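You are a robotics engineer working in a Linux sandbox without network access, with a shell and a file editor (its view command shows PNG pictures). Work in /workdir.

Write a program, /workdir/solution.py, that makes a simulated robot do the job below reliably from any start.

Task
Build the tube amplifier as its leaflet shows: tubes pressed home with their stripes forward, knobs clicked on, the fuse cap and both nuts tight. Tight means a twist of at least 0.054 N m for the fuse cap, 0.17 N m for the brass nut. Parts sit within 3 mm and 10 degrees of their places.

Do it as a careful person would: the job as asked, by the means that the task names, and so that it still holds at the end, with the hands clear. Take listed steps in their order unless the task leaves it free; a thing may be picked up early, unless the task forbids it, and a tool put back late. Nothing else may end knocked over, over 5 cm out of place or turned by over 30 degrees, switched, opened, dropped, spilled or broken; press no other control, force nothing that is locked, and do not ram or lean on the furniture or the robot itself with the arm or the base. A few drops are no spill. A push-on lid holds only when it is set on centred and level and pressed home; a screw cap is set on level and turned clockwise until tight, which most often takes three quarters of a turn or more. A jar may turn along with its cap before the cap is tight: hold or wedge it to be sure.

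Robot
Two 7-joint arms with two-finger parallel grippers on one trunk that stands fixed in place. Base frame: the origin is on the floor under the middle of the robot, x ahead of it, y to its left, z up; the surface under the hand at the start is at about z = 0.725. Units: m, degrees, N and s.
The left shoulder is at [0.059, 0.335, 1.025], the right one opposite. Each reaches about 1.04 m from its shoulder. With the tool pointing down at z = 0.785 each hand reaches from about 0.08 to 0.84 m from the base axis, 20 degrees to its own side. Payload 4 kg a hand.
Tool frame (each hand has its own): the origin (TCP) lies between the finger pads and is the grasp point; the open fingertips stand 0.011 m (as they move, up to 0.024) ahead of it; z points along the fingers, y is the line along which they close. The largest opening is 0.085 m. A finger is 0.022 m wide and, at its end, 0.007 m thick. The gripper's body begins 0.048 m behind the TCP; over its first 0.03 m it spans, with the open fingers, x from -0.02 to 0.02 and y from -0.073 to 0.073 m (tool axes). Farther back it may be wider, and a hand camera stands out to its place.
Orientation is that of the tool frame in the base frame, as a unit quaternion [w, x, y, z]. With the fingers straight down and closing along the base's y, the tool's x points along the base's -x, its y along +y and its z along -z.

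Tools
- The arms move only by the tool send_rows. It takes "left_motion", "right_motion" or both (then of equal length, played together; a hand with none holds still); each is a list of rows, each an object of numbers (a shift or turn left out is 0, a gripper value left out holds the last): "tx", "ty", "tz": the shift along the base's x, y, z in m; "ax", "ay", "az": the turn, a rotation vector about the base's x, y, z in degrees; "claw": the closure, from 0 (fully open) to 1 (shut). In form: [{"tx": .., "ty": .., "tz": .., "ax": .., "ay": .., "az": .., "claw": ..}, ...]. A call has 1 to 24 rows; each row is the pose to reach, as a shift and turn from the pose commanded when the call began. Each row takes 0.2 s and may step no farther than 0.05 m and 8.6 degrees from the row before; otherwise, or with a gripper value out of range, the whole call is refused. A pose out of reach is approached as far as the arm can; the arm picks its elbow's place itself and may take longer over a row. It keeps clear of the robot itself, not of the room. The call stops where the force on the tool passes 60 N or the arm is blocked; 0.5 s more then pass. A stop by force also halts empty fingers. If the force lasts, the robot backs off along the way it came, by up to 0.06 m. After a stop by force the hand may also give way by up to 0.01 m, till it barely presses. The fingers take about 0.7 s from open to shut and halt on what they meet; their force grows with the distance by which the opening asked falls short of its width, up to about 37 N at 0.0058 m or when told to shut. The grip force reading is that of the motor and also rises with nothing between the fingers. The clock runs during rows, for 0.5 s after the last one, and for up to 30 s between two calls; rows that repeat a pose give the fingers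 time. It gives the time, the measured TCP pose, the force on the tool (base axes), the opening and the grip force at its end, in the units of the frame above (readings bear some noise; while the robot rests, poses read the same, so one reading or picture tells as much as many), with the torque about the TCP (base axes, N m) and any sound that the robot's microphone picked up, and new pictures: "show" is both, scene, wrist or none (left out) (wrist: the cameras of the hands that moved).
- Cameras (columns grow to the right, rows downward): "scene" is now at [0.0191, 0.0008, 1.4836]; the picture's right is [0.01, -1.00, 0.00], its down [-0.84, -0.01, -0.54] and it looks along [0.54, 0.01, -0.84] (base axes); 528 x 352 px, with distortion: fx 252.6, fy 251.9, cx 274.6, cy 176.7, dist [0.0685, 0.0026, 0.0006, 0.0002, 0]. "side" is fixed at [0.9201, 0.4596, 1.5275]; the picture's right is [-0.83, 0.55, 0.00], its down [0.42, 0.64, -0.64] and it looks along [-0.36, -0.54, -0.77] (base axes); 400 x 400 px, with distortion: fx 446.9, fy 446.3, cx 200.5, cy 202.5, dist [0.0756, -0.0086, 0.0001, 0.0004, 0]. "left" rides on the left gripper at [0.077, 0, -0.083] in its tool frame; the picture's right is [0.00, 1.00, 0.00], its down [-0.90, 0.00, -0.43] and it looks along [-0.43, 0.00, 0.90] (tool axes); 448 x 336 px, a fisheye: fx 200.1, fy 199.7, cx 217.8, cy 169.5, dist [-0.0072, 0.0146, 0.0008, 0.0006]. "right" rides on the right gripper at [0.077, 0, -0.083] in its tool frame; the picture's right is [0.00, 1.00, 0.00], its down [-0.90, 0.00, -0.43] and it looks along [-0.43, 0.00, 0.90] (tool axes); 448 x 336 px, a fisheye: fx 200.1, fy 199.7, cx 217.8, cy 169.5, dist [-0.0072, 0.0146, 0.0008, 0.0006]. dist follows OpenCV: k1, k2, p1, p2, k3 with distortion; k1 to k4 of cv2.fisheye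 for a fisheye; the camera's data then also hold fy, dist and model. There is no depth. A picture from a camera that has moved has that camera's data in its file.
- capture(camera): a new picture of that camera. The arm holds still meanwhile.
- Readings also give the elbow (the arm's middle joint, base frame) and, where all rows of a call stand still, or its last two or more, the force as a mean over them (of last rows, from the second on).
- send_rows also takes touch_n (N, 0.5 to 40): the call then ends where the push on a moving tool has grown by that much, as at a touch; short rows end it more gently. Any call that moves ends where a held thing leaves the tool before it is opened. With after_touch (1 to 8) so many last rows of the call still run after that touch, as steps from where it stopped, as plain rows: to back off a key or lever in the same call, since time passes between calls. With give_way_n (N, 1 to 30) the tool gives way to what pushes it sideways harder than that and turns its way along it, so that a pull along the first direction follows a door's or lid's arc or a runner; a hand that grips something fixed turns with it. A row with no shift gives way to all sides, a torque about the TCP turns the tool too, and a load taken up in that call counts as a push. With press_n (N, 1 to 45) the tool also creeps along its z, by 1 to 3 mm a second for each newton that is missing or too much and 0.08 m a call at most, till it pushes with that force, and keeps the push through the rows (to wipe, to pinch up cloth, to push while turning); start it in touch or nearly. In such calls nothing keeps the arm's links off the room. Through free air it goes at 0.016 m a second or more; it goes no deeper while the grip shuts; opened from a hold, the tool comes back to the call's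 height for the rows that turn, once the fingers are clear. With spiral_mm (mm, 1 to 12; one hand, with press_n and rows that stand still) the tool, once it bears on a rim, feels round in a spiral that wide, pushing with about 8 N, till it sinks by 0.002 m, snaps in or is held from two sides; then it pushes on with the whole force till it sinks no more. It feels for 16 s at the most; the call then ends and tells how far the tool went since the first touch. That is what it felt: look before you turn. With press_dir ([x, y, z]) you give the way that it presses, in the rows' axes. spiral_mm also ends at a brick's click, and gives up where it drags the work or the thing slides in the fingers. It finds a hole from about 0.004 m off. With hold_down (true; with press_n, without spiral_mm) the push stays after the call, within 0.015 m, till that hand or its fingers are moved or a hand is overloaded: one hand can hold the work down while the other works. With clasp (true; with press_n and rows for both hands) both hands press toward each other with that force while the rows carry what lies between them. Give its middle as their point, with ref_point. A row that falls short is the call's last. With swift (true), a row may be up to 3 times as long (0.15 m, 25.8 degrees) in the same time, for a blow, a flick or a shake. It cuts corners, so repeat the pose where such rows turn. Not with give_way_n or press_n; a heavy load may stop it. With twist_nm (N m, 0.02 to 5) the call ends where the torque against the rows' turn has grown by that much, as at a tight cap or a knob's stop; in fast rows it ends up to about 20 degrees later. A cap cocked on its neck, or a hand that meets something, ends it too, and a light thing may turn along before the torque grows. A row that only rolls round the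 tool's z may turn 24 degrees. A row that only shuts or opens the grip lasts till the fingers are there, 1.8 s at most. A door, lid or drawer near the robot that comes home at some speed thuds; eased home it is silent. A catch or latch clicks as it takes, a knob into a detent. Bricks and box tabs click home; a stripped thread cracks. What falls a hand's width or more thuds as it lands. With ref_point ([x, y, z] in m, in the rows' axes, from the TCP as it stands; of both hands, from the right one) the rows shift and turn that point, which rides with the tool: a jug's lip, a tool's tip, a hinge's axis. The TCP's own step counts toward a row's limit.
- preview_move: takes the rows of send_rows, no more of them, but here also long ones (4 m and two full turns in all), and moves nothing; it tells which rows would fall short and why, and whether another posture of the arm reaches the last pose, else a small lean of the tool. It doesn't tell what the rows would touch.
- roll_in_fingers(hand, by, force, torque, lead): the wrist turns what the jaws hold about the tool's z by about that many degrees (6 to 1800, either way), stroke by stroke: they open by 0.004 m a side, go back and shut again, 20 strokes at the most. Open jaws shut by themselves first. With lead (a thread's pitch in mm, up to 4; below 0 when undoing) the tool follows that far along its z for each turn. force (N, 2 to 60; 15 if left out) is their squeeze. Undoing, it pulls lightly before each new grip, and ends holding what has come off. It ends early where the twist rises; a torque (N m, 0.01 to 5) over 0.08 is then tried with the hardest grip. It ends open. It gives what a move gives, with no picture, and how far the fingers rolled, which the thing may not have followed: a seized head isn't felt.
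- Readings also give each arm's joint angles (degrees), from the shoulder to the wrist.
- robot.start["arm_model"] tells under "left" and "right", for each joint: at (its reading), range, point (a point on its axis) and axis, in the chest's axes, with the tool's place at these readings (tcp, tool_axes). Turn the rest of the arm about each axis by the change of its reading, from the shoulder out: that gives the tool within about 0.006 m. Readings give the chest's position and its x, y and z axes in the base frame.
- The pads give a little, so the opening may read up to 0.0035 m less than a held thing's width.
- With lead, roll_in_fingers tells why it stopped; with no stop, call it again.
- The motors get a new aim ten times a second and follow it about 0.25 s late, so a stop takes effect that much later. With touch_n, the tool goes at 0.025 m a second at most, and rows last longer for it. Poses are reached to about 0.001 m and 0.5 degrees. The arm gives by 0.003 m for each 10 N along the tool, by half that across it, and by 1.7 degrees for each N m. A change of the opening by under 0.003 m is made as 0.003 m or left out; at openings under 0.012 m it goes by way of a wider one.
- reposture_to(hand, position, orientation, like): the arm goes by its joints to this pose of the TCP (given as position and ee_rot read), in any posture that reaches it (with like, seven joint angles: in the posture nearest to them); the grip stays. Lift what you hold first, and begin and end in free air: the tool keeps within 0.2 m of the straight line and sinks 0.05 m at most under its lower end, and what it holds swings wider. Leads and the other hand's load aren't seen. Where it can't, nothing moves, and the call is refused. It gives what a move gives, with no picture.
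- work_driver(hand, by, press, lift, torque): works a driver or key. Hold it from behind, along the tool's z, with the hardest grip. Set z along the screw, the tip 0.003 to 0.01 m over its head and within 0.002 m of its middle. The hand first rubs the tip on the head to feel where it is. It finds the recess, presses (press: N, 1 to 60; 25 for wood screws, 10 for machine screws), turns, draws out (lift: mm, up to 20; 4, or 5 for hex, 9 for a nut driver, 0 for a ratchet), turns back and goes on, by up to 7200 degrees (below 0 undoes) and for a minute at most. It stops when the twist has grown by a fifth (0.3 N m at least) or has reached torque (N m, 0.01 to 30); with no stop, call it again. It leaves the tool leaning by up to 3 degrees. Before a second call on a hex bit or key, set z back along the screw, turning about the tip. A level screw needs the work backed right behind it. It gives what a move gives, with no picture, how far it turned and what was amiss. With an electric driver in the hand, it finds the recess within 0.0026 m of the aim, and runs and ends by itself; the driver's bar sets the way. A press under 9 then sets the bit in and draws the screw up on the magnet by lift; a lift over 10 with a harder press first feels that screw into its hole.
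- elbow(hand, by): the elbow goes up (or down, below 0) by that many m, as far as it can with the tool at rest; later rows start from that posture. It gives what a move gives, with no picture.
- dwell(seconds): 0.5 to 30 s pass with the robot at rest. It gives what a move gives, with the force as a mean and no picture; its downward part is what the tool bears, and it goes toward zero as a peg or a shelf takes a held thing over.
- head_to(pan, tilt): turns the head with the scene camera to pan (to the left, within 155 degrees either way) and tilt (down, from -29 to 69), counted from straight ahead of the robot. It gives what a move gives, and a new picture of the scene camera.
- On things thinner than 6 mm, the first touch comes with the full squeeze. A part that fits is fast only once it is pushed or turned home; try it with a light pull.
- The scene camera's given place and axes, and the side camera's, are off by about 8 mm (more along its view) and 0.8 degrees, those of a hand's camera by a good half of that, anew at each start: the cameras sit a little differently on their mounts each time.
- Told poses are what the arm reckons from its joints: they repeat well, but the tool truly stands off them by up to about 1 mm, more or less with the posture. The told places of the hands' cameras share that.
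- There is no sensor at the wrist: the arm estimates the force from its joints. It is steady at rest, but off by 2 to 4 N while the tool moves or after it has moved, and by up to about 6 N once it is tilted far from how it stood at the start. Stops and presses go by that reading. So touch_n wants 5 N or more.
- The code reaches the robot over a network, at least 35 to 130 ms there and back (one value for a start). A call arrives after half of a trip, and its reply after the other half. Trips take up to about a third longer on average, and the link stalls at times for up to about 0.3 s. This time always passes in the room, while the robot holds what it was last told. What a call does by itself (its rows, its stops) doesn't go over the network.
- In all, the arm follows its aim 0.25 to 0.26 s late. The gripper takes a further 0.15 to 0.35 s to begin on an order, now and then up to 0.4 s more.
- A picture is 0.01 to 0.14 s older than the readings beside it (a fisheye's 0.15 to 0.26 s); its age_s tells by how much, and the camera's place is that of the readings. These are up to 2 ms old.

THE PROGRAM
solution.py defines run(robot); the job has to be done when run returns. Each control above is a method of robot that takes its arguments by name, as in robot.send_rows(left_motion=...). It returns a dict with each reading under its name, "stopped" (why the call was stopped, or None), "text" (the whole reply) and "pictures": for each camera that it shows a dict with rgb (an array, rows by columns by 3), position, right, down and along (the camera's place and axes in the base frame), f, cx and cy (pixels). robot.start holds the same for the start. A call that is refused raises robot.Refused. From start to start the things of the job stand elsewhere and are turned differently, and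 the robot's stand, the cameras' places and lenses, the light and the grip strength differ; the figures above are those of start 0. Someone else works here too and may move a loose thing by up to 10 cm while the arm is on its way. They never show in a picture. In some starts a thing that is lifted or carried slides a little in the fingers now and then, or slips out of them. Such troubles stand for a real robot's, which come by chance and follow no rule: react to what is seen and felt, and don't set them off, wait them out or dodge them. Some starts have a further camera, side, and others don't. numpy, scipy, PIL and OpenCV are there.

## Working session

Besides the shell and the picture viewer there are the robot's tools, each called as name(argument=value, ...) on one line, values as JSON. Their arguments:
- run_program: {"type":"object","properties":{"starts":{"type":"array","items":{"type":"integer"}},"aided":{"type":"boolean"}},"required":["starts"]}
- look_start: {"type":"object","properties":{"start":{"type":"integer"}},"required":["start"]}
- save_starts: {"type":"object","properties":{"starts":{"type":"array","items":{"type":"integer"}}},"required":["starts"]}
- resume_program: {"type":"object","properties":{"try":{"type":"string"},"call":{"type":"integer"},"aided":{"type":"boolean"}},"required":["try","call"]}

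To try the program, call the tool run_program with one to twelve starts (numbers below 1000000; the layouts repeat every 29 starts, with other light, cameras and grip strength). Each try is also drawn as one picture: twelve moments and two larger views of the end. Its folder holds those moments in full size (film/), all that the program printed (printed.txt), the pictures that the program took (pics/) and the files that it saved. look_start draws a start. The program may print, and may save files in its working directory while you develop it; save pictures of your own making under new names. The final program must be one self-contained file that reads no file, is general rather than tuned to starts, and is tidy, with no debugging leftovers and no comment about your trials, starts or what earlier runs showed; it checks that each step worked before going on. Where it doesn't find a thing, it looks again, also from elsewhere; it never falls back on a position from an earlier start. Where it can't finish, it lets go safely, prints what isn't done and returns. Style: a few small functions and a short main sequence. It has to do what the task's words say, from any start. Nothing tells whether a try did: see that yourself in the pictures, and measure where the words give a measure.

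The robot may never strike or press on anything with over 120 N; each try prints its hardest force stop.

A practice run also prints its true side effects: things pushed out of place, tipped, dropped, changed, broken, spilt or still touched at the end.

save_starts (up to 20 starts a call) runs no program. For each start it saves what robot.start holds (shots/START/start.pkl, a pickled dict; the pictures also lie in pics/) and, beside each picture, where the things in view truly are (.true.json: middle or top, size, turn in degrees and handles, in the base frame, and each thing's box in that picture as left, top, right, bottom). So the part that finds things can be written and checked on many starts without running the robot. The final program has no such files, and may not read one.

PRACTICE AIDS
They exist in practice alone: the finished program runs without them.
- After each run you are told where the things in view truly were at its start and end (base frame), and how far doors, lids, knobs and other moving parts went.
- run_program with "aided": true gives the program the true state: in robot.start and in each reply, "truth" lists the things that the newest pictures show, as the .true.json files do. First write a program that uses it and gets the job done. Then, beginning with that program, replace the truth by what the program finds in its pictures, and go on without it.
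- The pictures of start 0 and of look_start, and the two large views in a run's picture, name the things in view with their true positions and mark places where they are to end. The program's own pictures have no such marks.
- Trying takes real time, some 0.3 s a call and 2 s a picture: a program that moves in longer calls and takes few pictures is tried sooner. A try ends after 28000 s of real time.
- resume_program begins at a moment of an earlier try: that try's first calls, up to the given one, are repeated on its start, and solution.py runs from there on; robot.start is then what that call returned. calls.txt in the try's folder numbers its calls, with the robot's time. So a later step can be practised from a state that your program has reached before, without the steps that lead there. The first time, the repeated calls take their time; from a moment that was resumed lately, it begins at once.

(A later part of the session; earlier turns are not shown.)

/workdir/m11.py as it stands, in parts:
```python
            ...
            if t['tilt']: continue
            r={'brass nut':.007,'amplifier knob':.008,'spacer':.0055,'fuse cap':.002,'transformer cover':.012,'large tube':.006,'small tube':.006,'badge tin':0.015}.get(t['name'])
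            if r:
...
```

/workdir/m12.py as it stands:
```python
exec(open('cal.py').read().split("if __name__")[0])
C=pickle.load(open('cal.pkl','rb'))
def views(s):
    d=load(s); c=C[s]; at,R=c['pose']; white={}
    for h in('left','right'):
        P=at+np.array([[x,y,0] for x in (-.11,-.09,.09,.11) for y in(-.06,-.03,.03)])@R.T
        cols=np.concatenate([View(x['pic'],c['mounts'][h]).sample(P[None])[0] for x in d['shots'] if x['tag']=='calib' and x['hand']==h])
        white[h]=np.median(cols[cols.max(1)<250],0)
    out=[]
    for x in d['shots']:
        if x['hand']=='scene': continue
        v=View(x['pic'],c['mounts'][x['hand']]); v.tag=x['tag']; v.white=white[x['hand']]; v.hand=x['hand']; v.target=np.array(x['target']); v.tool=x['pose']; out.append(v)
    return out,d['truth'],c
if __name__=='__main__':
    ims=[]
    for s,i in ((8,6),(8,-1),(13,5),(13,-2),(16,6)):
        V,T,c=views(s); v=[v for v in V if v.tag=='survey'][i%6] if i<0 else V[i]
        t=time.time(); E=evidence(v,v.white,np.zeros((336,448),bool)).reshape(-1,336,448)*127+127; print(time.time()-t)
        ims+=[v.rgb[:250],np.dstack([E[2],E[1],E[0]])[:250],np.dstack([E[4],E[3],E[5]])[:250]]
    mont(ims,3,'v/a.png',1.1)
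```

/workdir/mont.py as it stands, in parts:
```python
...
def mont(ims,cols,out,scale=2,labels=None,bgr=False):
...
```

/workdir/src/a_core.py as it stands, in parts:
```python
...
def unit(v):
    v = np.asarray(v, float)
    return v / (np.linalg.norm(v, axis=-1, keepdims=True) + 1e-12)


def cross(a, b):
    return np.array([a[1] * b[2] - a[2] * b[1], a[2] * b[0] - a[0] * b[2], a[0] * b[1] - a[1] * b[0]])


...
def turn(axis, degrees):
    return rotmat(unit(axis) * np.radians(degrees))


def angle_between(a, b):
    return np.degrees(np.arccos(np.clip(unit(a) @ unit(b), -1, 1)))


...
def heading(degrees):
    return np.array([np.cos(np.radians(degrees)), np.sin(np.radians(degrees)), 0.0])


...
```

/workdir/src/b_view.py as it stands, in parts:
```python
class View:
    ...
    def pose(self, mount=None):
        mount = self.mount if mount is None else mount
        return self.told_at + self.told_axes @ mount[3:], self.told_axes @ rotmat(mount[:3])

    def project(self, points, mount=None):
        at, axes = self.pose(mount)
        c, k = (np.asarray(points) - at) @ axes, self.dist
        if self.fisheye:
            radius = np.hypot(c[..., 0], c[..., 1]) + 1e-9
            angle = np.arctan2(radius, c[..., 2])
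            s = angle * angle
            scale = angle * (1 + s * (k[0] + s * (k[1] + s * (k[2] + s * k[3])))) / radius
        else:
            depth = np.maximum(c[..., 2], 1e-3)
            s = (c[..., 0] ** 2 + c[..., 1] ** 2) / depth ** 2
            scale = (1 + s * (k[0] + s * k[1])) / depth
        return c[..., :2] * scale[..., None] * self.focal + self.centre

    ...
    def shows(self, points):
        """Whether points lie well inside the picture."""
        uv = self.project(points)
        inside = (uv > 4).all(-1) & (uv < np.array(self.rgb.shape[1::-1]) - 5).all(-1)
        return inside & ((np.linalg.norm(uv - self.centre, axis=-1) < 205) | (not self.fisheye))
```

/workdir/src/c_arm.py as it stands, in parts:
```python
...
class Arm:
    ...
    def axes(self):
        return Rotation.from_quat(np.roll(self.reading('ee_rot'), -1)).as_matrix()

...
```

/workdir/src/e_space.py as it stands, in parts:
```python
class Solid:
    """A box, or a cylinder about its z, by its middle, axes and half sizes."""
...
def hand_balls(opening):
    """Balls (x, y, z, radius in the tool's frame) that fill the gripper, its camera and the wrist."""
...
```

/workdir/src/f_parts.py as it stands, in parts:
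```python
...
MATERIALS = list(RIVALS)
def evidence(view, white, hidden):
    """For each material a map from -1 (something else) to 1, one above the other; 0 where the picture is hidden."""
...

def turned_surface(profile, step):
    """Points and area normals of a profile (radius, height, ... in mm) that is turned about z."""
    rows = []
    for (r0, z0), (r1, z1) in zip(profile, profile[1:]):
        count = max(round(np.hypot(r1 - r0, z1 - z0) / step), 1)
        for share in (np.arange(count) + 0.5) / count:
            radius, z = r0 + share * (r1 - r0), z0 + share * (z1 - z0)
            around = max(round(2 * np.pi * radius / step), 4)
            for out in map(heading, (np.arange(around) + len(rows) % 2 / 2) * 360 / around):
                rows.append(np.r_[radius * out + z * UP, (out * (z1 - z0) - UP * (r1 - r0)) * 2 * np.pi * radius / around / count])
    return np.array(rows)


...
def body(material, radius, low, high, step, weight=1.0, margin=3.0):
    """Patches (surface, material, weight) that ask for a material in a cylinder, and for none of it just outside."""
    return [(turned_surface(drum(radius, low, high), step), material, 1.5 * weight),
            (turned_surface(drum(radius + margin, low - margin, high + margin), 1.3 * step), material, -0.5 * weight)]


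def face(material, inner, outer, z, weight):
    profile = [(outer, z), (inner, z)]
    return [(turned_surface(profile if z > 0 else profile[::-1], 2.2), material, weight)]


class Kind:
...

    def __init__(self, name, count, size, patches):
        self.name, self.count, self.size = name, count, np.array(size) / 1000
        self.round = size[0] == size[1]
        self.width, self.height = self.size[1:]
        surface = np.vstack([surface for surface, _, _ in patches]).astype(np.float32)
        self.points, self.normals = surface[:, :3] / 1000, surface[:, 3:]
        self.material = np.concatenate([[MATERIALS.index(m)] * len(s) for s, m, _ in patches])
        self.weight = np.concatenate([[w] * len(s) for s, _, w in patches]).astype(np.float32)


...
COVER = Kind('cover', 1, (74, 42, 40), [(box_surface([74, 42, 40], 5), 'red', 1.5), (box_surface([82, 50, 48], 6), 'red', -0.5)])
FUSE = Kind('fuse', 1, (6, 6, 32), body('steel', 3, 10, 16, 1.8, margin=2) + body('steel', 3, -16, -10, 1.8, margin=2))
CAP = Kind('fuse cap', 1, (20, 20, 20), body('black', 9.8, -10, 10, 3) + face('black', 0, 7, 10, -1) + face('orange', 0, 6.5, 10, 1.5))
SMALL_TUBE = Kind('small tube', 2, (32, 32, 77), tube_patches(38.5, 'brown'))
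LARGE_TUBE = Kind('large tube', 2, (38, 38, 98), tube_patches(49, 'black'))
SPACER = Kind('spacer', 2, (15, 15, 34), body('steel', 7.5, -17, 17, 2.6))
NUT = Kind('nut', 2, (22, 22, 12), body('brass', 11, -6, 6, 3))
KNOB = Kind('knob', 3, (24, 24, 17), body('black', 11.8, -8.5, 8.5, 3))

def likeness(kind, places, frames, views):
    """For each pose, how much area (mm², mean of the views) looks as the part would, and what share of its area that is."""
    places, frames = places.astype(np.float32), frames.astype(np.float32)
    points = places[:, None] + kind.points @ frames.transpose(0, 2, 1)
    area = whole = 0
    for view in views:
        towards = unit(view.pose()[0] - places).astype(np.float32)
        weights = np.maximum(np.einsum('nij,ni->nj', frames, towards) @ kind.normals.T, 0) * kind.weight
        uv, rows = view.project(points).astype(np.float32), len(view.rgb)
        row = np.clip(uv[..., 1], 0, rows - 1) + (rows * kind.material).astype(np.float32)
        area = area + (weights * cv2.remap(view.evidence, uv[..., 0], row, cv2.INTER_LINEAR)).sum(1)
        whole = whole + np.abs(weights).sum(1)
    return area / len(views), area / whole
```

View /workdir/v/a.png

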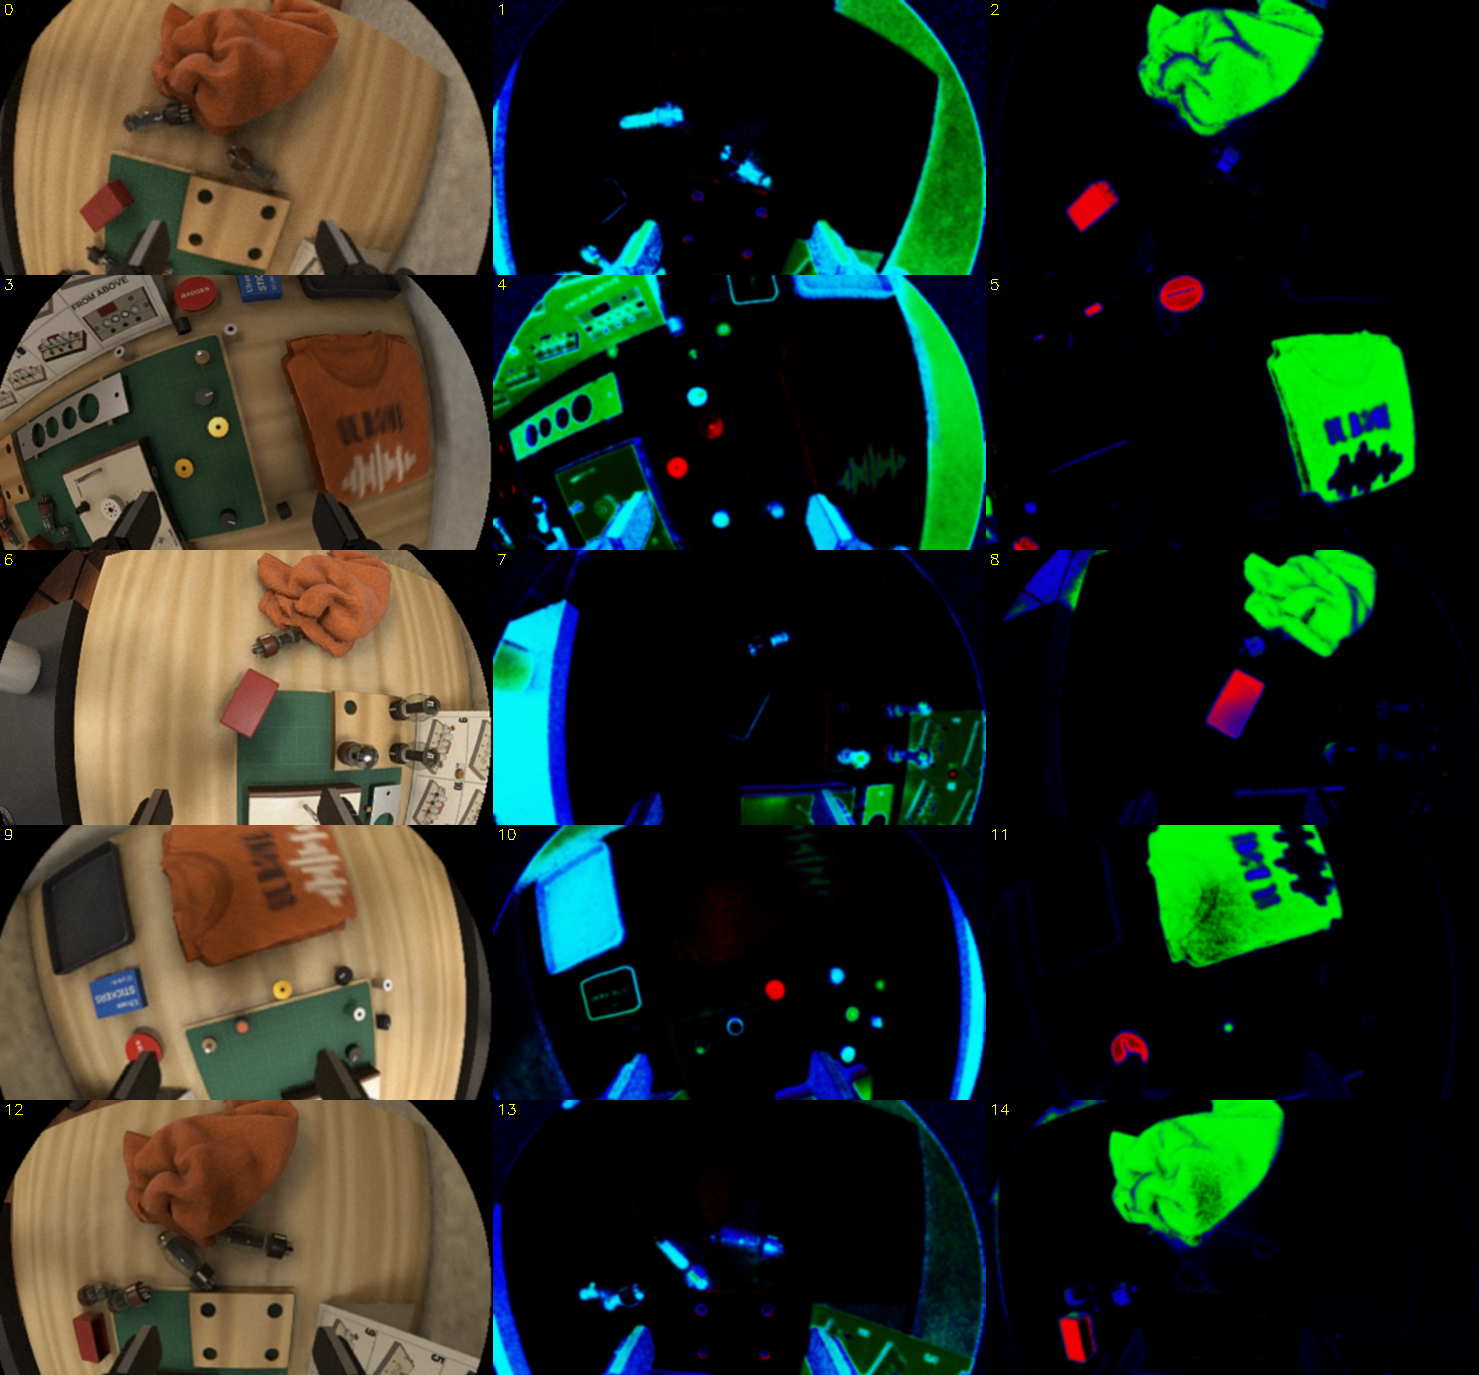

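```bash
cd /workdir && python - <<'E'
s=open('src/f_parts.py').read()
s=s.replace("def __init__(self, name, count, size, patches):\n        self.name, self.count, self.size = name, count, np.array(size) / 1000",
"def __init__(self, name, count, size, patches, mirror=False):\n        self.name, self.count, self.size, self.mirror = name, count, np.array(size) / 1000, mirror")
s=s.replace("body('steel', 7.5, -17, 17, 2.6))","body('steel', 7.5, -17, 17, 2.6), mirror=True)")
a=s.index('def likeness')
s=s[:a]+'''class Part:
    """A part and its pose. area and share tell how well the pictures bore it out."""

    def __init__(self, kind, at, axes, area=0.0, share=0.0):
        self.kind, self.at, self.axes, self.area, self.share = kind, at, axes, area, share

    @property
    def tilt(self):
        return angle_between(self.axes[:, 2], UP)

    def solid(self):
        return Solid(self.at, self.axes, self.kind.size / 2, self.kind.round)


def likeness(kind, places, frames, views, thin=1):
    """For each pose, how much area (mm², mean of the views) looks as the part would, and what share of its area that is."""
    places, frames, normals = places.astype(np.float32), frames.astype(np.float32), kind.normals[::thin]
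    points = places[:, None] + kind.points[::thin] @ frames.transpose(0, 2, 1)
    area = whole = 0
    for view in views:
        towards = unit(view.pose()[0] - places).astype(np.float32)
        facing = np.einsum('nij,ni->nj', frames, towards) @ normals.T
        weights = np.maximum(facing, 0) * kind.weight[::thin] * thin
        if kind.mirror:
            skyward = 2 * facing * (frames[:, 2] @ normals.T) / (normals ** 2).sum(1) - towards[:, 2:]
            weights *= np.clip(0.5 + skyward, 0, 1)
        uv, rows = view.project(points), len(view.rgb)
        row = np.clip(uv[..., 1], 0, rows - 1) + (rows * kind.material[::thin]).astype(np.float32)
        area = area + (weights * cv2.remap(view.evidence, uv[..., 0], row, cv2.INTER_LINEAR)).sum(1)
        whole = whole + np.abs(weights).sum(1)
    return area / len(views), area / (whole + 1e-9)


def reach_down(kind, frames):
    """How far the part's lowest point lies below its middle."""
    up = np.abs(frames[..., 2, :])
    return (np.hypot(up[..., 0], up[..., 1]) * kind.width + up[..., 2] * kind.height) / 2 if kind.round else up @ kind.size / 2


def evolve(score, places, frames, shift, twist, rounds, keep):
    """Improve the poses by random shifts and turns (spreads along the base's axes) that shrink from round to round."""
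    random, scores = np.random.default_rng(0), score(places, frames)
    for step in 0.62 ** np.arange(rounds):
        best = np.argsort(-scores)[:keep]
        size = (len(best), 240 // keep, 3)
        steps = step * random.uniform(0.2, 1.3, size[:2] + (1,))
        places = places[best, None] + random.normal(size=size) * shift * steps * (np.arange(size[1]) > 0)[:, None]
        turns = random.normal(size=size) * np.radians(twist) * steps * (np.arange(size[1]) > 0)[:, None]
        frames = Rotation.from_rotvec(turns.reshape(-1, 3)).as_matrix().reshape(size + (3,)) @ frames[best, None]
        scores = score(places.reshape(-1, 3), frames.reshape(-1, 3, 3)).reshape(size[:2])
        pick = np.arange(len(best)), scores.argmax(1)
        places, frames, scores = places[pick], frames[pick], scores[pick]
    return places, frames


def polish(part, views, shift, twist, rounds=7):
    """The part at the nearby pose that the views bear out best."""
    def score(places, frames):
        return likeness(part.kind, places, frames, views)[0]

    places, frames = evolve(score, part.at[None], part.axes[None], shift, twist, rounds, 1)
    return Part(part.kind, places[0], frames[0], *np.ravel(likeness(part.kind, places, frames, views)))


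def search_part(kind, views, near, reach, floors):
    """The best pose of such a part, lying anyhow on one of the floors (heights) near a point."""
    random, count = np.random.default_rng(1), 1200
    tilts = random.choice([0, 0, 0, 90, 90, 90, 90, 180, 25, 45, 70, 110, 150], count)
    angles = np.c_[random.uniform(0, 360, count), tilts, random.choice([0, 90], count)]
    frames = Rotation.from_euler('ZYZ', angles, degrees=True).as_matrix()
    places = np.c_[near[:2] + random.normal(size=(count, 2)) * reach / 2, random.choice(floors, count) + reach_down(kind, frames)]

    def score(places, frames, thin=3):
        afloat = np.abs((places[:, 2] - reach_down(kind, frames))[:, None] - floors).min(1)
        askew = np.abs(frames[:, 2, 2]) * np.sqrt(1 - np.minimum(frames[:, 2, 2] ** 2, 1))
        doubt = 0.1 * np.minimum(afloat / 0.008, 1) ** 2 + 0.04 * np.minimum(askew / 0.2, 1)
        return likeness(kind, places, frames, views, thin)[0] - doubt * kind.width * kind.height * 1e6

    places, frames = evolve(score, places, frames, reach / 3, 16, 4, 12)
    places, frames = evolve(lambda *poses: score(*poses, 1), places, frames, 0.0015, 6, 4, 3)
    best = score(places, frames, 1).argmax()
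    return Part(kind, places[best], frames[best], *np.ravel(likeness(kind, places[[best]], frames[[best]], views)))


def hidden_by(view, balls):
    """Which pixels lie outside the lens's circle or behind the balls (x, y, z, radius)."""
    hidden = np.hypot(*(np.indices(view.rgb.shape[:2]) - view.centre[::-1, None, None])) > 212
    hidden, (at, axes) = hidden.astype(np.uint8), view.pose()
    for ball, pixel in zip(balls, view.project(balls[:, :3])):
        distance = np.linalg.norm(ball[:3] - at)
        if (ball[:3] - at) @ axes[:, 2] > max(0.3 * distance, ball[3]):
            cv2.circle(hidden, np.round(pixel).astype(int), int(view.focal[0] * np.arcsin(ball[3] / distance) + 2), 1, -1)
    return hidden > 0
'''
open('src/f_parts.py','w').write(s)
s=open('src/b_view.py').read()
s=s.replace("""        at, axes = self.pose(mount)
        c, k = (np.asarray(points) - at) @ axes, self.dist
""","""        at, axes, k, focal, centre = (v.astype(points.dtype) for v in (*self.pose(mount), self.dist, self.focal, self.centre))
        c = (points - at) @ axes
""").replace("return c[..., :2] * scale[..., None] * self.focal + self.centre","return c[..., :2] * scale[..., None] * focal + centre")
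open('src/b_view.py','w').write(s)
E
cat > m13.py <<'E'
exec(open('m12.py').read().split("if __name__=='__main__':\n    ims")[0])
KIND={'transformer cover':COVER,'fuse cap':CAP,'small tube':SMALL_TUBE,'large tube':LARGE_TUBE,'spacer':SPACER,'brass nut':NUT,'amplifier knob':KNOB}
def prep(v):
    b=hand_balls(0.085); b[:,:3]=v.tool[0]+b[:,:3]@v.tool[1].T; v.hidden=hidden_by(v,b); v.evidence=evidence(v,v.white,v.hidden)
def sees(v,p,d=0.26):
    u=v.project(p).astype(int); return v.shows(p) and np.linalg.norm(v.pose()[0]-p)<d and not v.hidden[max(u[1]-10,0):u[1]+10,max(u[0]-10,0):u[0]+10].any()
def draw(v,p,h=40):
    sc=3; u=v.project(p.at).round().astype(int); im=cv2.getRectSubPix(v.rgb,(2*h+1,2*h+1),tuple(map(float,u))); im=cv2.resize(np.clip(im*200/v.white.max(),0,255),None,fx=sc,fy=sc,interpolation=cv2.INTER_CUBIC).clip(0,255).astype(np.uint8)
    k=p.kind; rings=[(k.width/2,-k.height/2),(k.width/2,k.height/2)] if 'tube' not in k.name else [(.0157,.013-k.height/2),(.0157,.031-k.height/2),(.0115,k.height/2-.007)]
    for j,(r,z) in enumerate(rings):
        P=np.array([r*heading(a)+z*UP for a in range(0,360,20)]) if k.round else np.array([[x*.037,y*.021,z] for x,y in((1,1),(1,-1),(-1,-1),(-1,1))])
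        cv2.polylines(im,[((v.project(p.at+P@p.axes.T)-u+h+0.5)*sc*16-8).astype(np.int32)],True,(0,255,255) if j==len(rings)-1 else (255,0,255),1,cv2.LINE_AA,4)
    return cv2.resize(im,(150,150),interpolation=cv2.INTER_AREA)
if __name__=='__main__':
  F={}; bad=[]; lab=[]; st={}; t0=time.time()
  for s in C:
    V,T,c=views(s); [prep(v) for v in V]; rng=np.random.default_rng(s)
    for t in T:
        k=KIND.get(t['name']); p=np.array(t['centre'])
        if not k: continue
        U=sorted([v for v in V if sees(v,p)],key=lambda v:np.linalg.norm(v.target-p))[:3]
        if len(U)<2 or sum(t2['name']==t['name'] for t2 in T)>k.count: continue
        f=search_part(k,U,p+rng.normal(size=3)*0.003,0.008+k.height/8,[.725,.735]); f=polish(f,U,0.001,2,4)
        e=(f.at-p)*1000; dt=f.tilt-t['tilt']
        if k in(SPACER,NUT,KNOB,COVER): dt=min(f.tilt,180-f.tilt)-min(t['tilt'],180-t['tilt'])
        st.setdefault(k.name,[]).append(np.r_[e,dt,f.share,f.area]); F[s,tuple(p)]=(k.name,f.at,f.axes,t,[V.index(u) for u in U])
        if np.abs(e).max()>2.5 or abs(dt)>9:
            print(s,k.name,t['tilt'],e.round(1),round(dt),round(f.share,2),len(U),end=' | '); bad+=[draw(u,f,20+int(k.height*400)) for u in U[:2]]; lab+=[f'{s} {t["tilt"]}']*2
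  print('\n',time.time()-t0)
  for k,a in st.items(): a=np.array(a); print('%-11s'%k,len(a),'med',np.median(a,0).round(2),'mad',(1.48*np.median(abs(a-np.median(a,0)),0)).round(2),'minshare',a[:,4].min().round(2))
  pickle.dump(F,open('fits.pkl','wb'))
  if bad: mont(bad[:40],10,'v/a.png',1,lab)
E
python m13.py
```

```text
1 cover 0 [-3.5 -2.9 -6.2] 5 0.24 3 | 1 large tube 0 [-1.1 -6.8 -0.7] 175 0.09 3 | 1 small tube 0 [-1.3 -2.1 -3.5] 2 -0.06 3 | 1 nut 0 [-0.8  0.1  4.9] 46 0.44 3 | 1 nut 0 [-3.5 -3.4  6. ] 90 0.24 3 | 1 knob 93 [-0.1  1.3 -2.2] -82 0.32 3 | 2 cover 0 [-1.3 -1.8 -3.8] 85 0.28 3 | 2 large tube 0 [ 2.9 -5.2 -8.2] 7 0.07 3 | 2 large tube 41 [3.3 2.2 2.2] -17 0.19 3 | 2 small tube 92 [-0.6 -1.9 -2.6] 6 0.12 3 | 2 nut 0 [-1.1  0.5  1.5] 11 0.36 3 | 2 nut 0 [-0.8 -0.1  0.7] 20 0.22 3 | 2 knob 89 [-1.5 -0.6 -3.6] -82 0.28 3 | 2 knob 93 [-3.7 -0.9 -6.3] -84 0.33 3 | 0 cover 0 [-4.2 -7.5 -8.7] 5 0.42 3 | 0 large tube 0 [-4.  -4.1  0.5] 177 0.12 3 | 0 large tube 0 [ 2.6 -7.3 -0.9] 176 0.14 3 | 0 small tube 95 [-0.2 -2.7 -1. ] 2 0.23 3 | 0 nut 0 [-0.3 -0.6  5.5] 32 0.39 3 | 0 knob 32 [-1.5  0.3 -0.1] 12 0.33 3 | 0 knob 0 [-1.9 -0.7 -2.9] 3 0.43 3 | 10 cover 0 [-3.1 -1.7  4.3] 45 -0.01 3 | 10 spacer 0 [ 1.5 -0.2  3. ] 4 0.39 3 | 10 spacer 0 [-0.4 -1.1  3.2] 9 0.36 3 | 10 small tube 0 [-0.6 -3.3 -3.4] 3 -0.07 3 | 10 knob 0 [1.5 0.2 4.6] 88 0.33 3 | 10 knob 34 [-0.9 -0.1 -6.1] -25 0.35 3 | 10 fuse cap 88 [ 0.9 -0.5 -2.1] 82 0.38 3 | 13 cover 0 [-2.2 -4.2 -5.3] 88 0.09 3 | 13 spacer 0 [-0.7  0.6  3.7] 9 0.35 3 | 13 spacer 0 [-1.4  0.1 -3.6] 1 0.29 3 | 13 large tube 0 [ 0.3 -1.3 -3.1] 2 0.07 3 | 13 small tube 0 [ 0.7 -4.1 -6. ] 3 -0.05 3 | 13 nut 0 [-2.8 -2.4  6.6] 83 0.22 3 | 13 nut 0 [ 1.7 -1.1  3.1] 7 0.32 3 | 13 knob 28 [-1.1  1.5 -6.4] -9 0.38 3 | 13 knob 30 [-1.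  -0.  -3.5] -22 0.41 3 | 16 cover 90 [ -5.9  -2.5 -11.3] -69 0.2 3 | 16 large tube 86 [-1.6 -0.7 -2.6] 8 0.22 3 | 16 small tube 79 [-2.6 -1.6 -3.7] 1 0.05 3 | 16 nut 0 [-0.6  0.3  2.1] 45 0.42 3 | 16 nut 0 [-0.4  0.2  2. ] 30 0.4 3 | 19 cover 0 [-2.1 -1.8 -6.1] 6 0.29 3 | 19 spacer 90 [ 1.6 -1.9  7. ] -5 0.22 3 | 19 large tube 0 [ 1.5 -4.5 -4.3] 3 0.06 3 | 19 small tube 108 [ 0.7 -0.6  1.4] -9 0.12 3 | 19 small tube 92 [  1.4 -12.3 -10.5] 1 0.1 3 | 19 nut 0 [ 0.3 -0.7  2.9] 34 0.43 3 | 19 nut 0 [ 0.5 -0.5  4. ] 19 0.33 3 | 20 cover 0 [-5.6 -6.4 -9.3] 86 0.3 3 | 20 spacer 0 [-2.4  1.5  3.4] 10 0.34 3 | 20 small tube 92 [ 2.  -4.  -0.6] 6 0.06 3 | 20 nut 0 [-1.9 -0.1  5.4] 21 0.39 3 | 20 nut 0 [-0.9  0.8  3.6] 50 0.36 3 | 20 knob 0 [-1.7 -0.7  3.1] 3 0.41 3 | 20 knob 93 [-1.2  0.3 -3.1] -80 0.32 3 | 20 fuse cap 88 [-0.5  1.8  2.8] 26 0.32 3 | 21 cover 15 [-3.5  2.8 -5.5] 74 0.06 3 | 21 small tube 92 [ 0.5  0.6 -3.2] 5 0.04 3 | 21 small tube 0 [  5.4   1.3 -11.7] 5 -0.08 3 | 21 knob 0 [0.5 2.4 0.1] 9 0.29 3 | 21 fuse cap 87 [0.2 2.  1.4] 35 0.36 3 | 23 cover 0 [-4.4 -4.1 -4.6] 74 0.22 3 | 23 spacer 73 [-1.1  0.1 -2.8] 10 0.17 3 | 23 large tube 0 [-0.8 -4.  -5.1] 3 0.05 3 | 23 large tube 0 [ -1.1  -9.5 -10. ] 176 0.1 3 | 23 small tube 0 [-0.1 -2.6 -5. ] 1 -0.03 3 | 23 small tube 78 [-2.9  2.4  4. ] 9 0.08 3 | 23 nut 0 [-0.6 -0.  -1.2] 69 0.26 3 | 4 cover 11 [-1.2  0.3  1.4] 79 0.22 3 | 4 large tube 86 [-5.7 -1.8  0.2] -5 0.0 3 | 4 large tube 0 [ -1.2 -11.7  -2.4] 176 0.06 3 | 4 knob 0 [-2.2  2.6 -2.5] 10 0.43 3 | 4 fuse cap 90 [ 0.1  2.5 -3.7] 0 0.36 3 | 5 cover 0 [-4.5 -0.9 -1. ] 73 0.26 3 | 5 large tube 0 [-0.6 -2.4 -3.8] 2 0.09 3 | 5 large tube 0 [ 1.7 -8.9 -2.4] 175 0.14 3 | 5 nut 0 [ 0.  -0.6  1.7] 17 0.44 3 | 5 nut 0 [-0.6 -0.5  1.9] 38 0.43 3 | 7 cover 0 [-0.6 -3.6 -6.7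] 76 0.36 3 | 7 large tube 86 [-0.1  0.3 -2.8] 1 0.25 2 | 7 small tube 92 [-0.1 -0.1 -3.3] 3 0.15 3 | 7 small tube 54 [-1.4 -3.7 -8.4] 35 0.12 3 | 7 nut 0 [-0.2 -1.2  2.7] 21 0.39 3 | 8 cover 0 [-2.2 -0.7 -6.2] 4 0.3 3 | 8 spacer 0 [ 0.9  2.9 -0.8] 9 0.29 3 | 8 large tube 90 [-10.8  -1.6 -12.7] -7 0.29 3 | 8 nut 0 [0.5 0.2 3.1] 45 0.44 3 | 8 nut 0 [0.3 0.4 0.8] 21 0.44 3 | 8 knob 93 [-0.3 -1.9 -4.4] -84 0.33 3 | 8 fuse cap 88 [-1.5 -1.  -2.5] 59 0.4 3 | 
 123.75989103317261
cover       14 med [  -3.29   -2.19   -5.81   73.55    0.25 2019.48] mad [  1.72   2.16   2.35  20.09   0.07 736.73] minshare -0.01
spacer      28 med [ -0.58   0.13   0.77   4.09   0.32 135.28] mad [ 1.19  0.64  1.42  2.89  0.04 17.53] minshare 0.12
large tube  26 med [ -0.67  -1.7   -1.42   4.7    0.14 545.73] mad [  1.56   2.49   1.94   4.75   0.12 436.51] minshare 0.0
small tube  28 med [ -0.21  -1.54  -1.67   3.24   0.11 351.38] mad [  1.02   1.64   2.61   2.61   0.07 257.49] minshare -0.08
nut         26 med [ -0.5   -0.29   1.93  20.84   0.38 393.87] mad [ 0.81  0.63  1.98 21.82  0.07 87.28] minshare 0.22
knob        39 med [ -0.56   0.26  -0.64   2.53   0.4  496.57] mad [ 0.86  1.23  1.33  3.09  0.05 84.55] minshare 0.28
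fuse cap    14 med [ -0.03  -0.24  -0.11   3.17   0.27 358.67] mad [ 0.31  0.93  1.54  2.94  0.04 35.11] minshare 0.24
```

```bash
cd /workdir && python - <<'E'
s=open('src/f_parts.py').read()
a=s.index('def turned_surface'); b=s.index('class Part:')
s=s[:a]+'''def edge_map(view, hidden):
    """The edges of a picture, as vectors of length up to 1 whose angle is twice that of the edge's normal."""
    logs = np.log(cv2.GaussianBlur(view.rgb, (0, 0), 0.7) + 14)
    slope = cv2.Scharr(logs, -1, 1, 0) / 32 + 1j * cv2.Scharr(logs, -1, 0, 1) / 32
    doubled = (slope ** 2).mean(2) + 2 * ((slope - slope.mean(2, keepdims=True)) ** 2).mean(2)
    strength = np.sqrt(np.abs(doubled)).astype(np.float32)
    doubled *= ~hidden / (strength + 1e-6) / (cv2.dilate(strength, np.ones((5, 5))) + 0.03)
    return np.dstack([doubled.real, doubled.imag]).astype(np.float32)


def turned_surface(profile, step):
    """Rows (point, normal times area) of a profile of pairs (radius, height) that is turned about z."""
    rows = []
    for (r0, z0), (r1, z1) in zip(profile, profile[1:]):
        count = max(round(np.hypot(r1 - r0, z1 - z0) / step), 1)
        for share in (np.arange(count) + 0.5) / count:
            radius, z = r0 + share * (r1 - r0), z0 + share * (z1 - z0)
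            around = max(round(2 * np.pi * radius / step), 4)
            area = 2 * np.pi * radius / around / count
            rows += [np.r_[radius * out + z * UP, (out * (z1 - z0) - UP * (r1 - r0)) * area]
                     for out in map(heading, (np.arange(around) + share) * 360 / around)]
    return np.array(rows)


def turned_lines(profile, creases=True):
    """Rows (point, direction times length, the normals on both sides, whether it shows off the outline too)."""
    rows, spans = [], list(zip(profile, profile[1:]))
    for angle in range(0, 360, 15):
        out, normals = heading(angle), []
        for (r0, z0), (r1, z1) in spans:
            normals.append(out * (z1 - z0) - UP * (r1 - r0))
            sides = [heading(angle + half) * (z1 - z0) - UP * (r1 - r0) for half in (-7.5, 7.5)]
            count, run = int(np.ceil(abs(z1 - z0) / 5)), out * (r1 - r0) + UP * (z1 - z0)
            rows += [np.r_[out * r0 + UP * z0 + run * (i + 0.5) / count, run / count, *sides, 0] for i in range(count)]
        rows += [np.r_[out * r + UP * z, cross(UP, out) * r * np.radians(15), before, after, creases]
                 for (r, z), before, after in zip(profile[1:], normals, normals[1:])]
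    return np.array(rows)


def drum(radius, low, high):
    return [(0, low), (radius, low), (radius, high), (0, high)]


def body(material, radius, low, high, step, weight=1.0):
    """Patches (surface, material, weight) that ask for a material in a cylinder, and for none of it just outside."""
    return [(turned_surface(drum(radius, low, high), step), material, 1.5 * weight),
            (turned_surface(drum(radius + 4, low - 4, high + 4), 1.3 * step), material, -0.5 * weight)]


def circle(radius, z):
    """The line of a circle on an end face."""
    return turned_lines([(radius + 1, z), (radius, z), (radius - 1, z)][::1 if z > 0 else -1])


def box_model(size, step):
    """The surface and the lines of a box."""
    surface, lines = [], []
    for axis in range(3):
        u, v, w = np.roll(np.diag(size), -axis, 0)
        along, across = ((np.arange(n) + 0.5) / n - 0.5 for n in np.ceil(np.linalg.norm([u, v], axis=1) / step))
        surface += [np.r_[a * u + b * v + side * w / 2, side * cross(u, v) / len(along) / len(across)]
                    for a in along for b in across for side in (-1, 1)]
        lines += [np.r_[a * u + i * v / 2 + j * w / 2, u / len(along), i * v, j * w, 1]
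                  for a in along for i in (-1, 1) for j in (-1, 1)]
    return np.array(surface), np.array(lines)


class Kind:
    """A kind of part: its size and how it looks (in mm). Its frame lies in its middle, with z up as it is built in."""

    def __init__(self, name, count, size, patches, lines, mirror=False):
        self.name, self.count, self.size, self.mirror = name, count, np.array(size) / 1000, mirror
        self.round = size[0] == size[1]
        self.width, self.height = self.size[1:]
        self.surface = np.vstack([surface for surface, _, _ in patches]).astype(np.float32)
        self.material = np.concatenate([[MATERIALS.index(m)] * len(s) for s, m, _ in patches])
        self.weight = np.concatenate([[w] * len(s) for s, _, w in patches]).astype(np.float32)
        self.lines = np.vstack(lines).astype(np.float32)


def tube_kind(name, width, height, base, glass):
    foot, top = -height / 2, height / 2
    patches = (body(base, 15.7, foot + 13, foot + 31, 6) + body('black', 7, foot + 1, foot + 13, 6, 0.5)
               + body('black', 6.8, foot + 38, top - 14, 6) + body('black', 11.5, top - 12, top - 2, 6, 0.7))
    lines = [turned_lines(drum(15.7, foot + 13, foot + 31)), turned_lines([(r, foot + z) for r, z in glass], False)]
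    return Kind(name, 2, (width, width, height), patches, lines)


COVER = Kind('cover', 1, (74, 42, 40), [(box_model([74, 42, 40], 7)[0], 'red', 1.5), (box_model([84, 52, 50], 9)[0], 'red', -0.5)],
             [box_model([74, 42, 40], 4)[1]])
FUSE = Kind('fuse', 1, (6, 6, 32), body('steel', 3, 10, 16, 2) + body('steel', 3, -16, -10, 2),
            [turned_lines(drum(3, 10, 16)), turned_lines(drum(3, -16, -10))])
CAP = Kind('fuse cap', 1, (20, 20, 20), body('black', 9.8, -10, 10, 4)
           + [(turned_surface([(7, 10), (0, 10)], 3), material, weight) for material, weight in (('black', -1), ('orange', 1))],
           [turned_lines(drum(9.8, -10, 10)), circle(6.5, 10)])
SMALL_TUBE = tube_kind('small tube', 32, 77, 'brown', [(14, 33), (14, 66), (11, 73), (5, 76.5), (0, 77)])
LARGE_TUBE = tube_kind('large tube', 38, 98, 'black', [(14, 33), (19, 58), (13, 88), (10, 94), (5, 97.5), (0, 98)])
SPACER = Kind('spacer', 2, (15, 15, 34), body('steel', 7.5, -17, 17, 3.5),
              [turned_lines(drum(7.5, -17, 17)), circle(3, 17), circle(3, -17)], mirror=True)
NUT = Kind('nut', 2, (22, 22, 12), body('brass', 11, -6, 6, 4), [turned_lines(drum(11, -6, 6)), circle(2.8, 6), circle(2.8, -6)])
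KNOB = Kind('knob', 3, (24, 24, 17), body('black', 11.8, -8.5, 8.5, 4), [turned_lines(drum(11.8, -8.5, 8.5))])


'''+s[b:]
a=s.index('def likeness'); b=s.index('def reach_down')
s=s[:a]+'''def colour_match(kind, places, frames, views):
    """For each pose, how much area (mm², mean of the views) has the part's colours, and what share of its area that is."""
    places, frames, normals = places.astype(np.float32), frames.astype(np.float32), kind.surface[:, 3:]
    points = places[:, None] + kind.surface[:, :3] / 1000 @ frames.transpose(0, 2, 1)
    area = whole = 0
    for view in views:
        towards = unit(view.pose()[0] - places).astype(np.float32)
        facing = np.einsum('nij,ni->nj', frames, towards) @ normals.T
        weights = np.maximum(facing, 0) * kind.weight
        if kind.mirror:
            skyward = 2 * facing * (frames[:, 2] @ normals.T) / (normals ** 2).sum(1) - towards[:, 2:]
            weights *= np.clip(0.5 + skyward, 0, 1)
        uv, rows = view.project(points), len(view.rgb)
        row = np.clip(uv[..., 1], 0, rows - 1) + (rows * kind.material).astype(np.float32)
        area = area + (weights * cv2.remap(view.evidence, uv[..., 0], row, cv2.INTER_LINEAR)).sum(1)
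        whole = whole + np.abs(weights).sum(1)
    return area / len(views), area / (whole + 1e-9)


def edge_match(kind, places, frames, views):
    """For each pose, what length (mm, mean of the views) of the part's lines shows as edges, and what share that is."""
    lines, length, whole = kind.lines, 0, 0
    for view in views:
        eye = np.einsum('nij,ni->nj', frames, view.pose()[0] - places).astype(np.float32) * 1000
        first, second = (eye @ n.T > (n * lines[:, :3]).sum(1) for n in (lines[:, 6:9], lines[:, 9:12]))
        pose, line = np.nonzero((first != second) | (first & (lines[:, 12] > 0)))
        ends = np.stack([lines[line, :3], lines[line, :3] + lines[line, 3:6] / 10], 1) / 1000
        uv = view.project((places[pose, None] + ends @ frames[pose].transpose(0, 2, 1)).astype(np.float32))
        run = (uv[:, 1] - uv[:, 0]) @ [1, 1j] * (10 / view.focal[0] * np.linalg.norm(eye, axis=1))[pose]
        seen = ndimage.map_coordinates(view.edges, uv[:, 0, ::-1].T, order=1)
        length = length + np.bincount(pose, -(seen * np.conj(run) ** 2).real / (np.abs(run) + 1e-6), len(places))
        whole = whole + np.bincount(pose, np.abs(run), len(places))
    return length / len(views), length / whole


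'''+s[b:]
s=s.replace("return np.dstack([doubled.real, doubled.imag]).astype(np.float32)","return doubled.astype(np.complex64)")
a=s.index('def polish'); b=s.index('def hidden_by')
s=s[:a]+'''def rated(kind, at, axes, views):
    poses = kind, at[None], axes[None], views
    return Part(kind, at, axes, colour_match(*poses)[0][0], colour_match(*poses)[1][0], edge_match(*poses)[1][0])


def polish(part, views, shift, twist, rounds=6):
    """The part at the nearby pose whose lines the views bear out best."""
    places, frames = evolve(lambda *poses: edge_match(part.kind, *poses, views)[0], part.at[None], part.axes[None], shift, twist, rounds, 1)
    return rated(part.kind, places[0], frames[0], views)


def search_part(kind, views, near, reach, floors):
    """The best pose of such a part, lying anyhow on one of the floors (heights) near a point."""
    random, count = np.random.default_rng(1), 1200
    tilts = random.choice([0, 0, 0, 90, 90, 90, 90, 180, 25, 45, 70, 110, 150], count)
    angles = np.c_[random.uniform(0, 360, count), tilts, random.choice([0, 90], count)]
    frames = Rotation.from_euler('ZYZ', angles, degrees=True).as_matrix()
    places = np.c_[near[:2] + random.normal(size=(count, 2)) * reach / 2, random.choice(floors, count) + reach_down(kind, frames)]

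    def by_colour(places, frames):
        afloat = np.abs((places[:, 2] - reach_down(kind, frames))[:, None] - floors).min(1)
        askew = np.abs(frames[:, 2, 2]) * np.sqrt(1 - np.minimum(frames[:, 2, 2] ** 2, 1))
        doubt = 0.2 * np.minimum(afloat / 0.005, 1) ** 2 + 0.1 * np.minimum(askew / 0.2, 1)
        return colour_match(kind, places, frames, views)[0] - doubt * kind.width * kind.height * 1e6

    def by_both(places, frames):
        return by_colour(places, frames) + EW * np.sqrt(kind.width * kind.height) * 1000 * edge_match(kind, places, frames, views)[0]

    places, frames = evolve(by_colour, places, frames, reach / 3, 14, 3, 16)
    places, frames = evolve(by_both, places, frames, 0.002, 7, 3, 16)
    places, frames = evolve(by_both, places, frames, 0.001, 4, 4, 3)
    best = by_both(places, frames).argmax()
    return rated(kind, places[best], frames[best], views)
EW=0.5


'''+s[b:]
s=s.replace("area=0.0, share=0.0):\n        self.kind, self.at, self.axes, self.area, self.share = kind, at, axes, area, share","area=0.0, share=0.0, sharp=0.0):\n        self.kind, self.at, self.axes, self.area, self.share, self.sharp = kind, at, axes, area, share, sharp")
open('src/f_parts.py','w').write(s)
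s=open('m13.py').read()
s=s.replace("v.evidence=evidence(v,v.white,v.hidden)","v.evidence=evidence(v,v.white,v.hidden); v.edges=edge_map(v,v.hidden)")
s=s.replace("f=search_part(k,U,p+rng.normal(size=3)*0.003,0.008+k.height/8,[.725,.735]); f=polish(f,U,0.001,2,4)","""f=search_part(k,U,p+rng.normal(size=3)*0.003,0.008+k.height/8,[.725,.735]) if t['tilt'] or 'search' in sys.argv else Part(k,p,turn(UP,t['yaw'])); f=polish(f,U,0.0007,2,5)""")
s=s.replace("np.r_[e,dt,f.share,f.area]","np.r_[e,dt,f.share,f.sharp]").replace("round(f.share,2),len(U)","round(f.share,2),round(f.sharp,2)")
open('m13.py','w').write(s)
E
python m13.py
```

```text
2 large tube 41 [  1.4  -4.1 -19.2] 41 0.12 0.25 | 2 small tube 92 [-0.7 -3.  -1. ] -2 0.19 0.39 | 0 small tube 95 [-0.6 -2.7  0.1] -1 0.24 0.43 | 0 knob 0 [-1.6 -0.4 -2.5] 2 0.48 0.56 | 10 cover 0 [-0.8 -0.2 -3.5] 2 -0.02 0.59 | 10 nut 38 [ 0.8 -0.3  2.8] -3 0.4 0.59 | 10 knob 0 [1.1 0.4 2.6] 3 0.35 0.44 | 10 knob 34 [ 0.   0.3 -3.3] -24 0.39 0.51 | 13 knob 28 [-0.9  0.9 -2.8] 0 0.41 0.59 | 13 knob 30 [-0.1 -0.4 -2.3] -24 0.44 0.54 | 16 large tube 86 [-1.4  0.2 -2.8] 3 0.27 0.38 | 16 nut 0 [-1.6 -0.5  0.7] 10 0.38 0.5 | 16 fuse cap 0 [ 0.7 -0.2 -2.8] 1 0.26 0.57 | 19 spacer 90 [-0.7 -1.2  3. ] -3 0.22 0.35 | 20 large tube 86 [0.6 0.5 3.3] -1 0.24 0.37 | 20 small tube 92 [ 2.6 -2.5  2.1] 0 0.08 0.25 | 20 small tube 92 [ 0.4 -1.9  4.4] 1 0.13 0.35 | 20 nut 0 [-0.6  0.9  1.5] 9 0.35 0.54 | 20 knob 93 [-0.9 -0.2 -2.5] -78 0.35 0.37 | 20 fuse cap 88 [-0.9 -0.9 -3. ] 5 0.26 0.4 | 21 cover 15 [-0.7  0.1 -2.9] -5 0.05 0.53 | 21 spacer 90 [2.7 0.2 2. ] -7 0.29 0.36 | 21 spacer 90 [3.  0.3 4.8] -7 0.31 0.46 | 23 spacer 73 [-3.5 -0.5 -4.4] 15 0.16 0.35 | 4 large tube 86 [-0.3  1.1  2.5] 5 0.02 0.25 | 5 spacer 90 [ 0.9 -0.   2.8] -7 0.2 0.45 | 7 small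 tube 54 [-3.6 -0.2 -9.1] 35 0.12 0.18 | 8 nut 0 [-0.1 -0.3  1.7] 10 0.45 0.52 | 8 fuse cap 88 [-0.2 -1.4 -5.1] -2 0.39 0.51 | 
 150.5127716064453
cover       14 med [-0.65 -0.36 -1.11  0.84  0.23  0.6 ] mad [0.62 0.9  0.76 0.87 0.1  0.04] minshare -0.02
spacer      28 med [-0.43 -0.12  0.55  1.44  0.33  0.44] mad [1.24 0.61 1.46 1.1  0.06 0.04] minshare 0.16
large tube  26 med [-0.37 -0.34  0.59  0.63  0.1   0.36] mad [1.06 0.89 1.4  1.   0.11 0.04] minshare 0.0
small tube  28 med [-0.36 -0.73  0.12 -0.53  0.13  0.4 ] mad [0.58 1.35 0.83 1.76 0.06 0.04] minshare -0.07
nut         26 med [-0.13 -0.21  0.31  5.59  0.39  0.54] mad [0.89 0.85 1.34 3.31 0.07 0.04] minshare 0.17
knob        39 med [-0.35  0.09 -0.54  1.71  0.43  0.55] mad [0.7  0.78 0.89 1.   0.06 0.05] minshare 0.32
fuse cap    14 med [-0.2  -0.2  -0.45  1.37  0.27  0.58] mad [0.5  0.93 0.87 0.81 0.03 0.03] minshare 0.24
```

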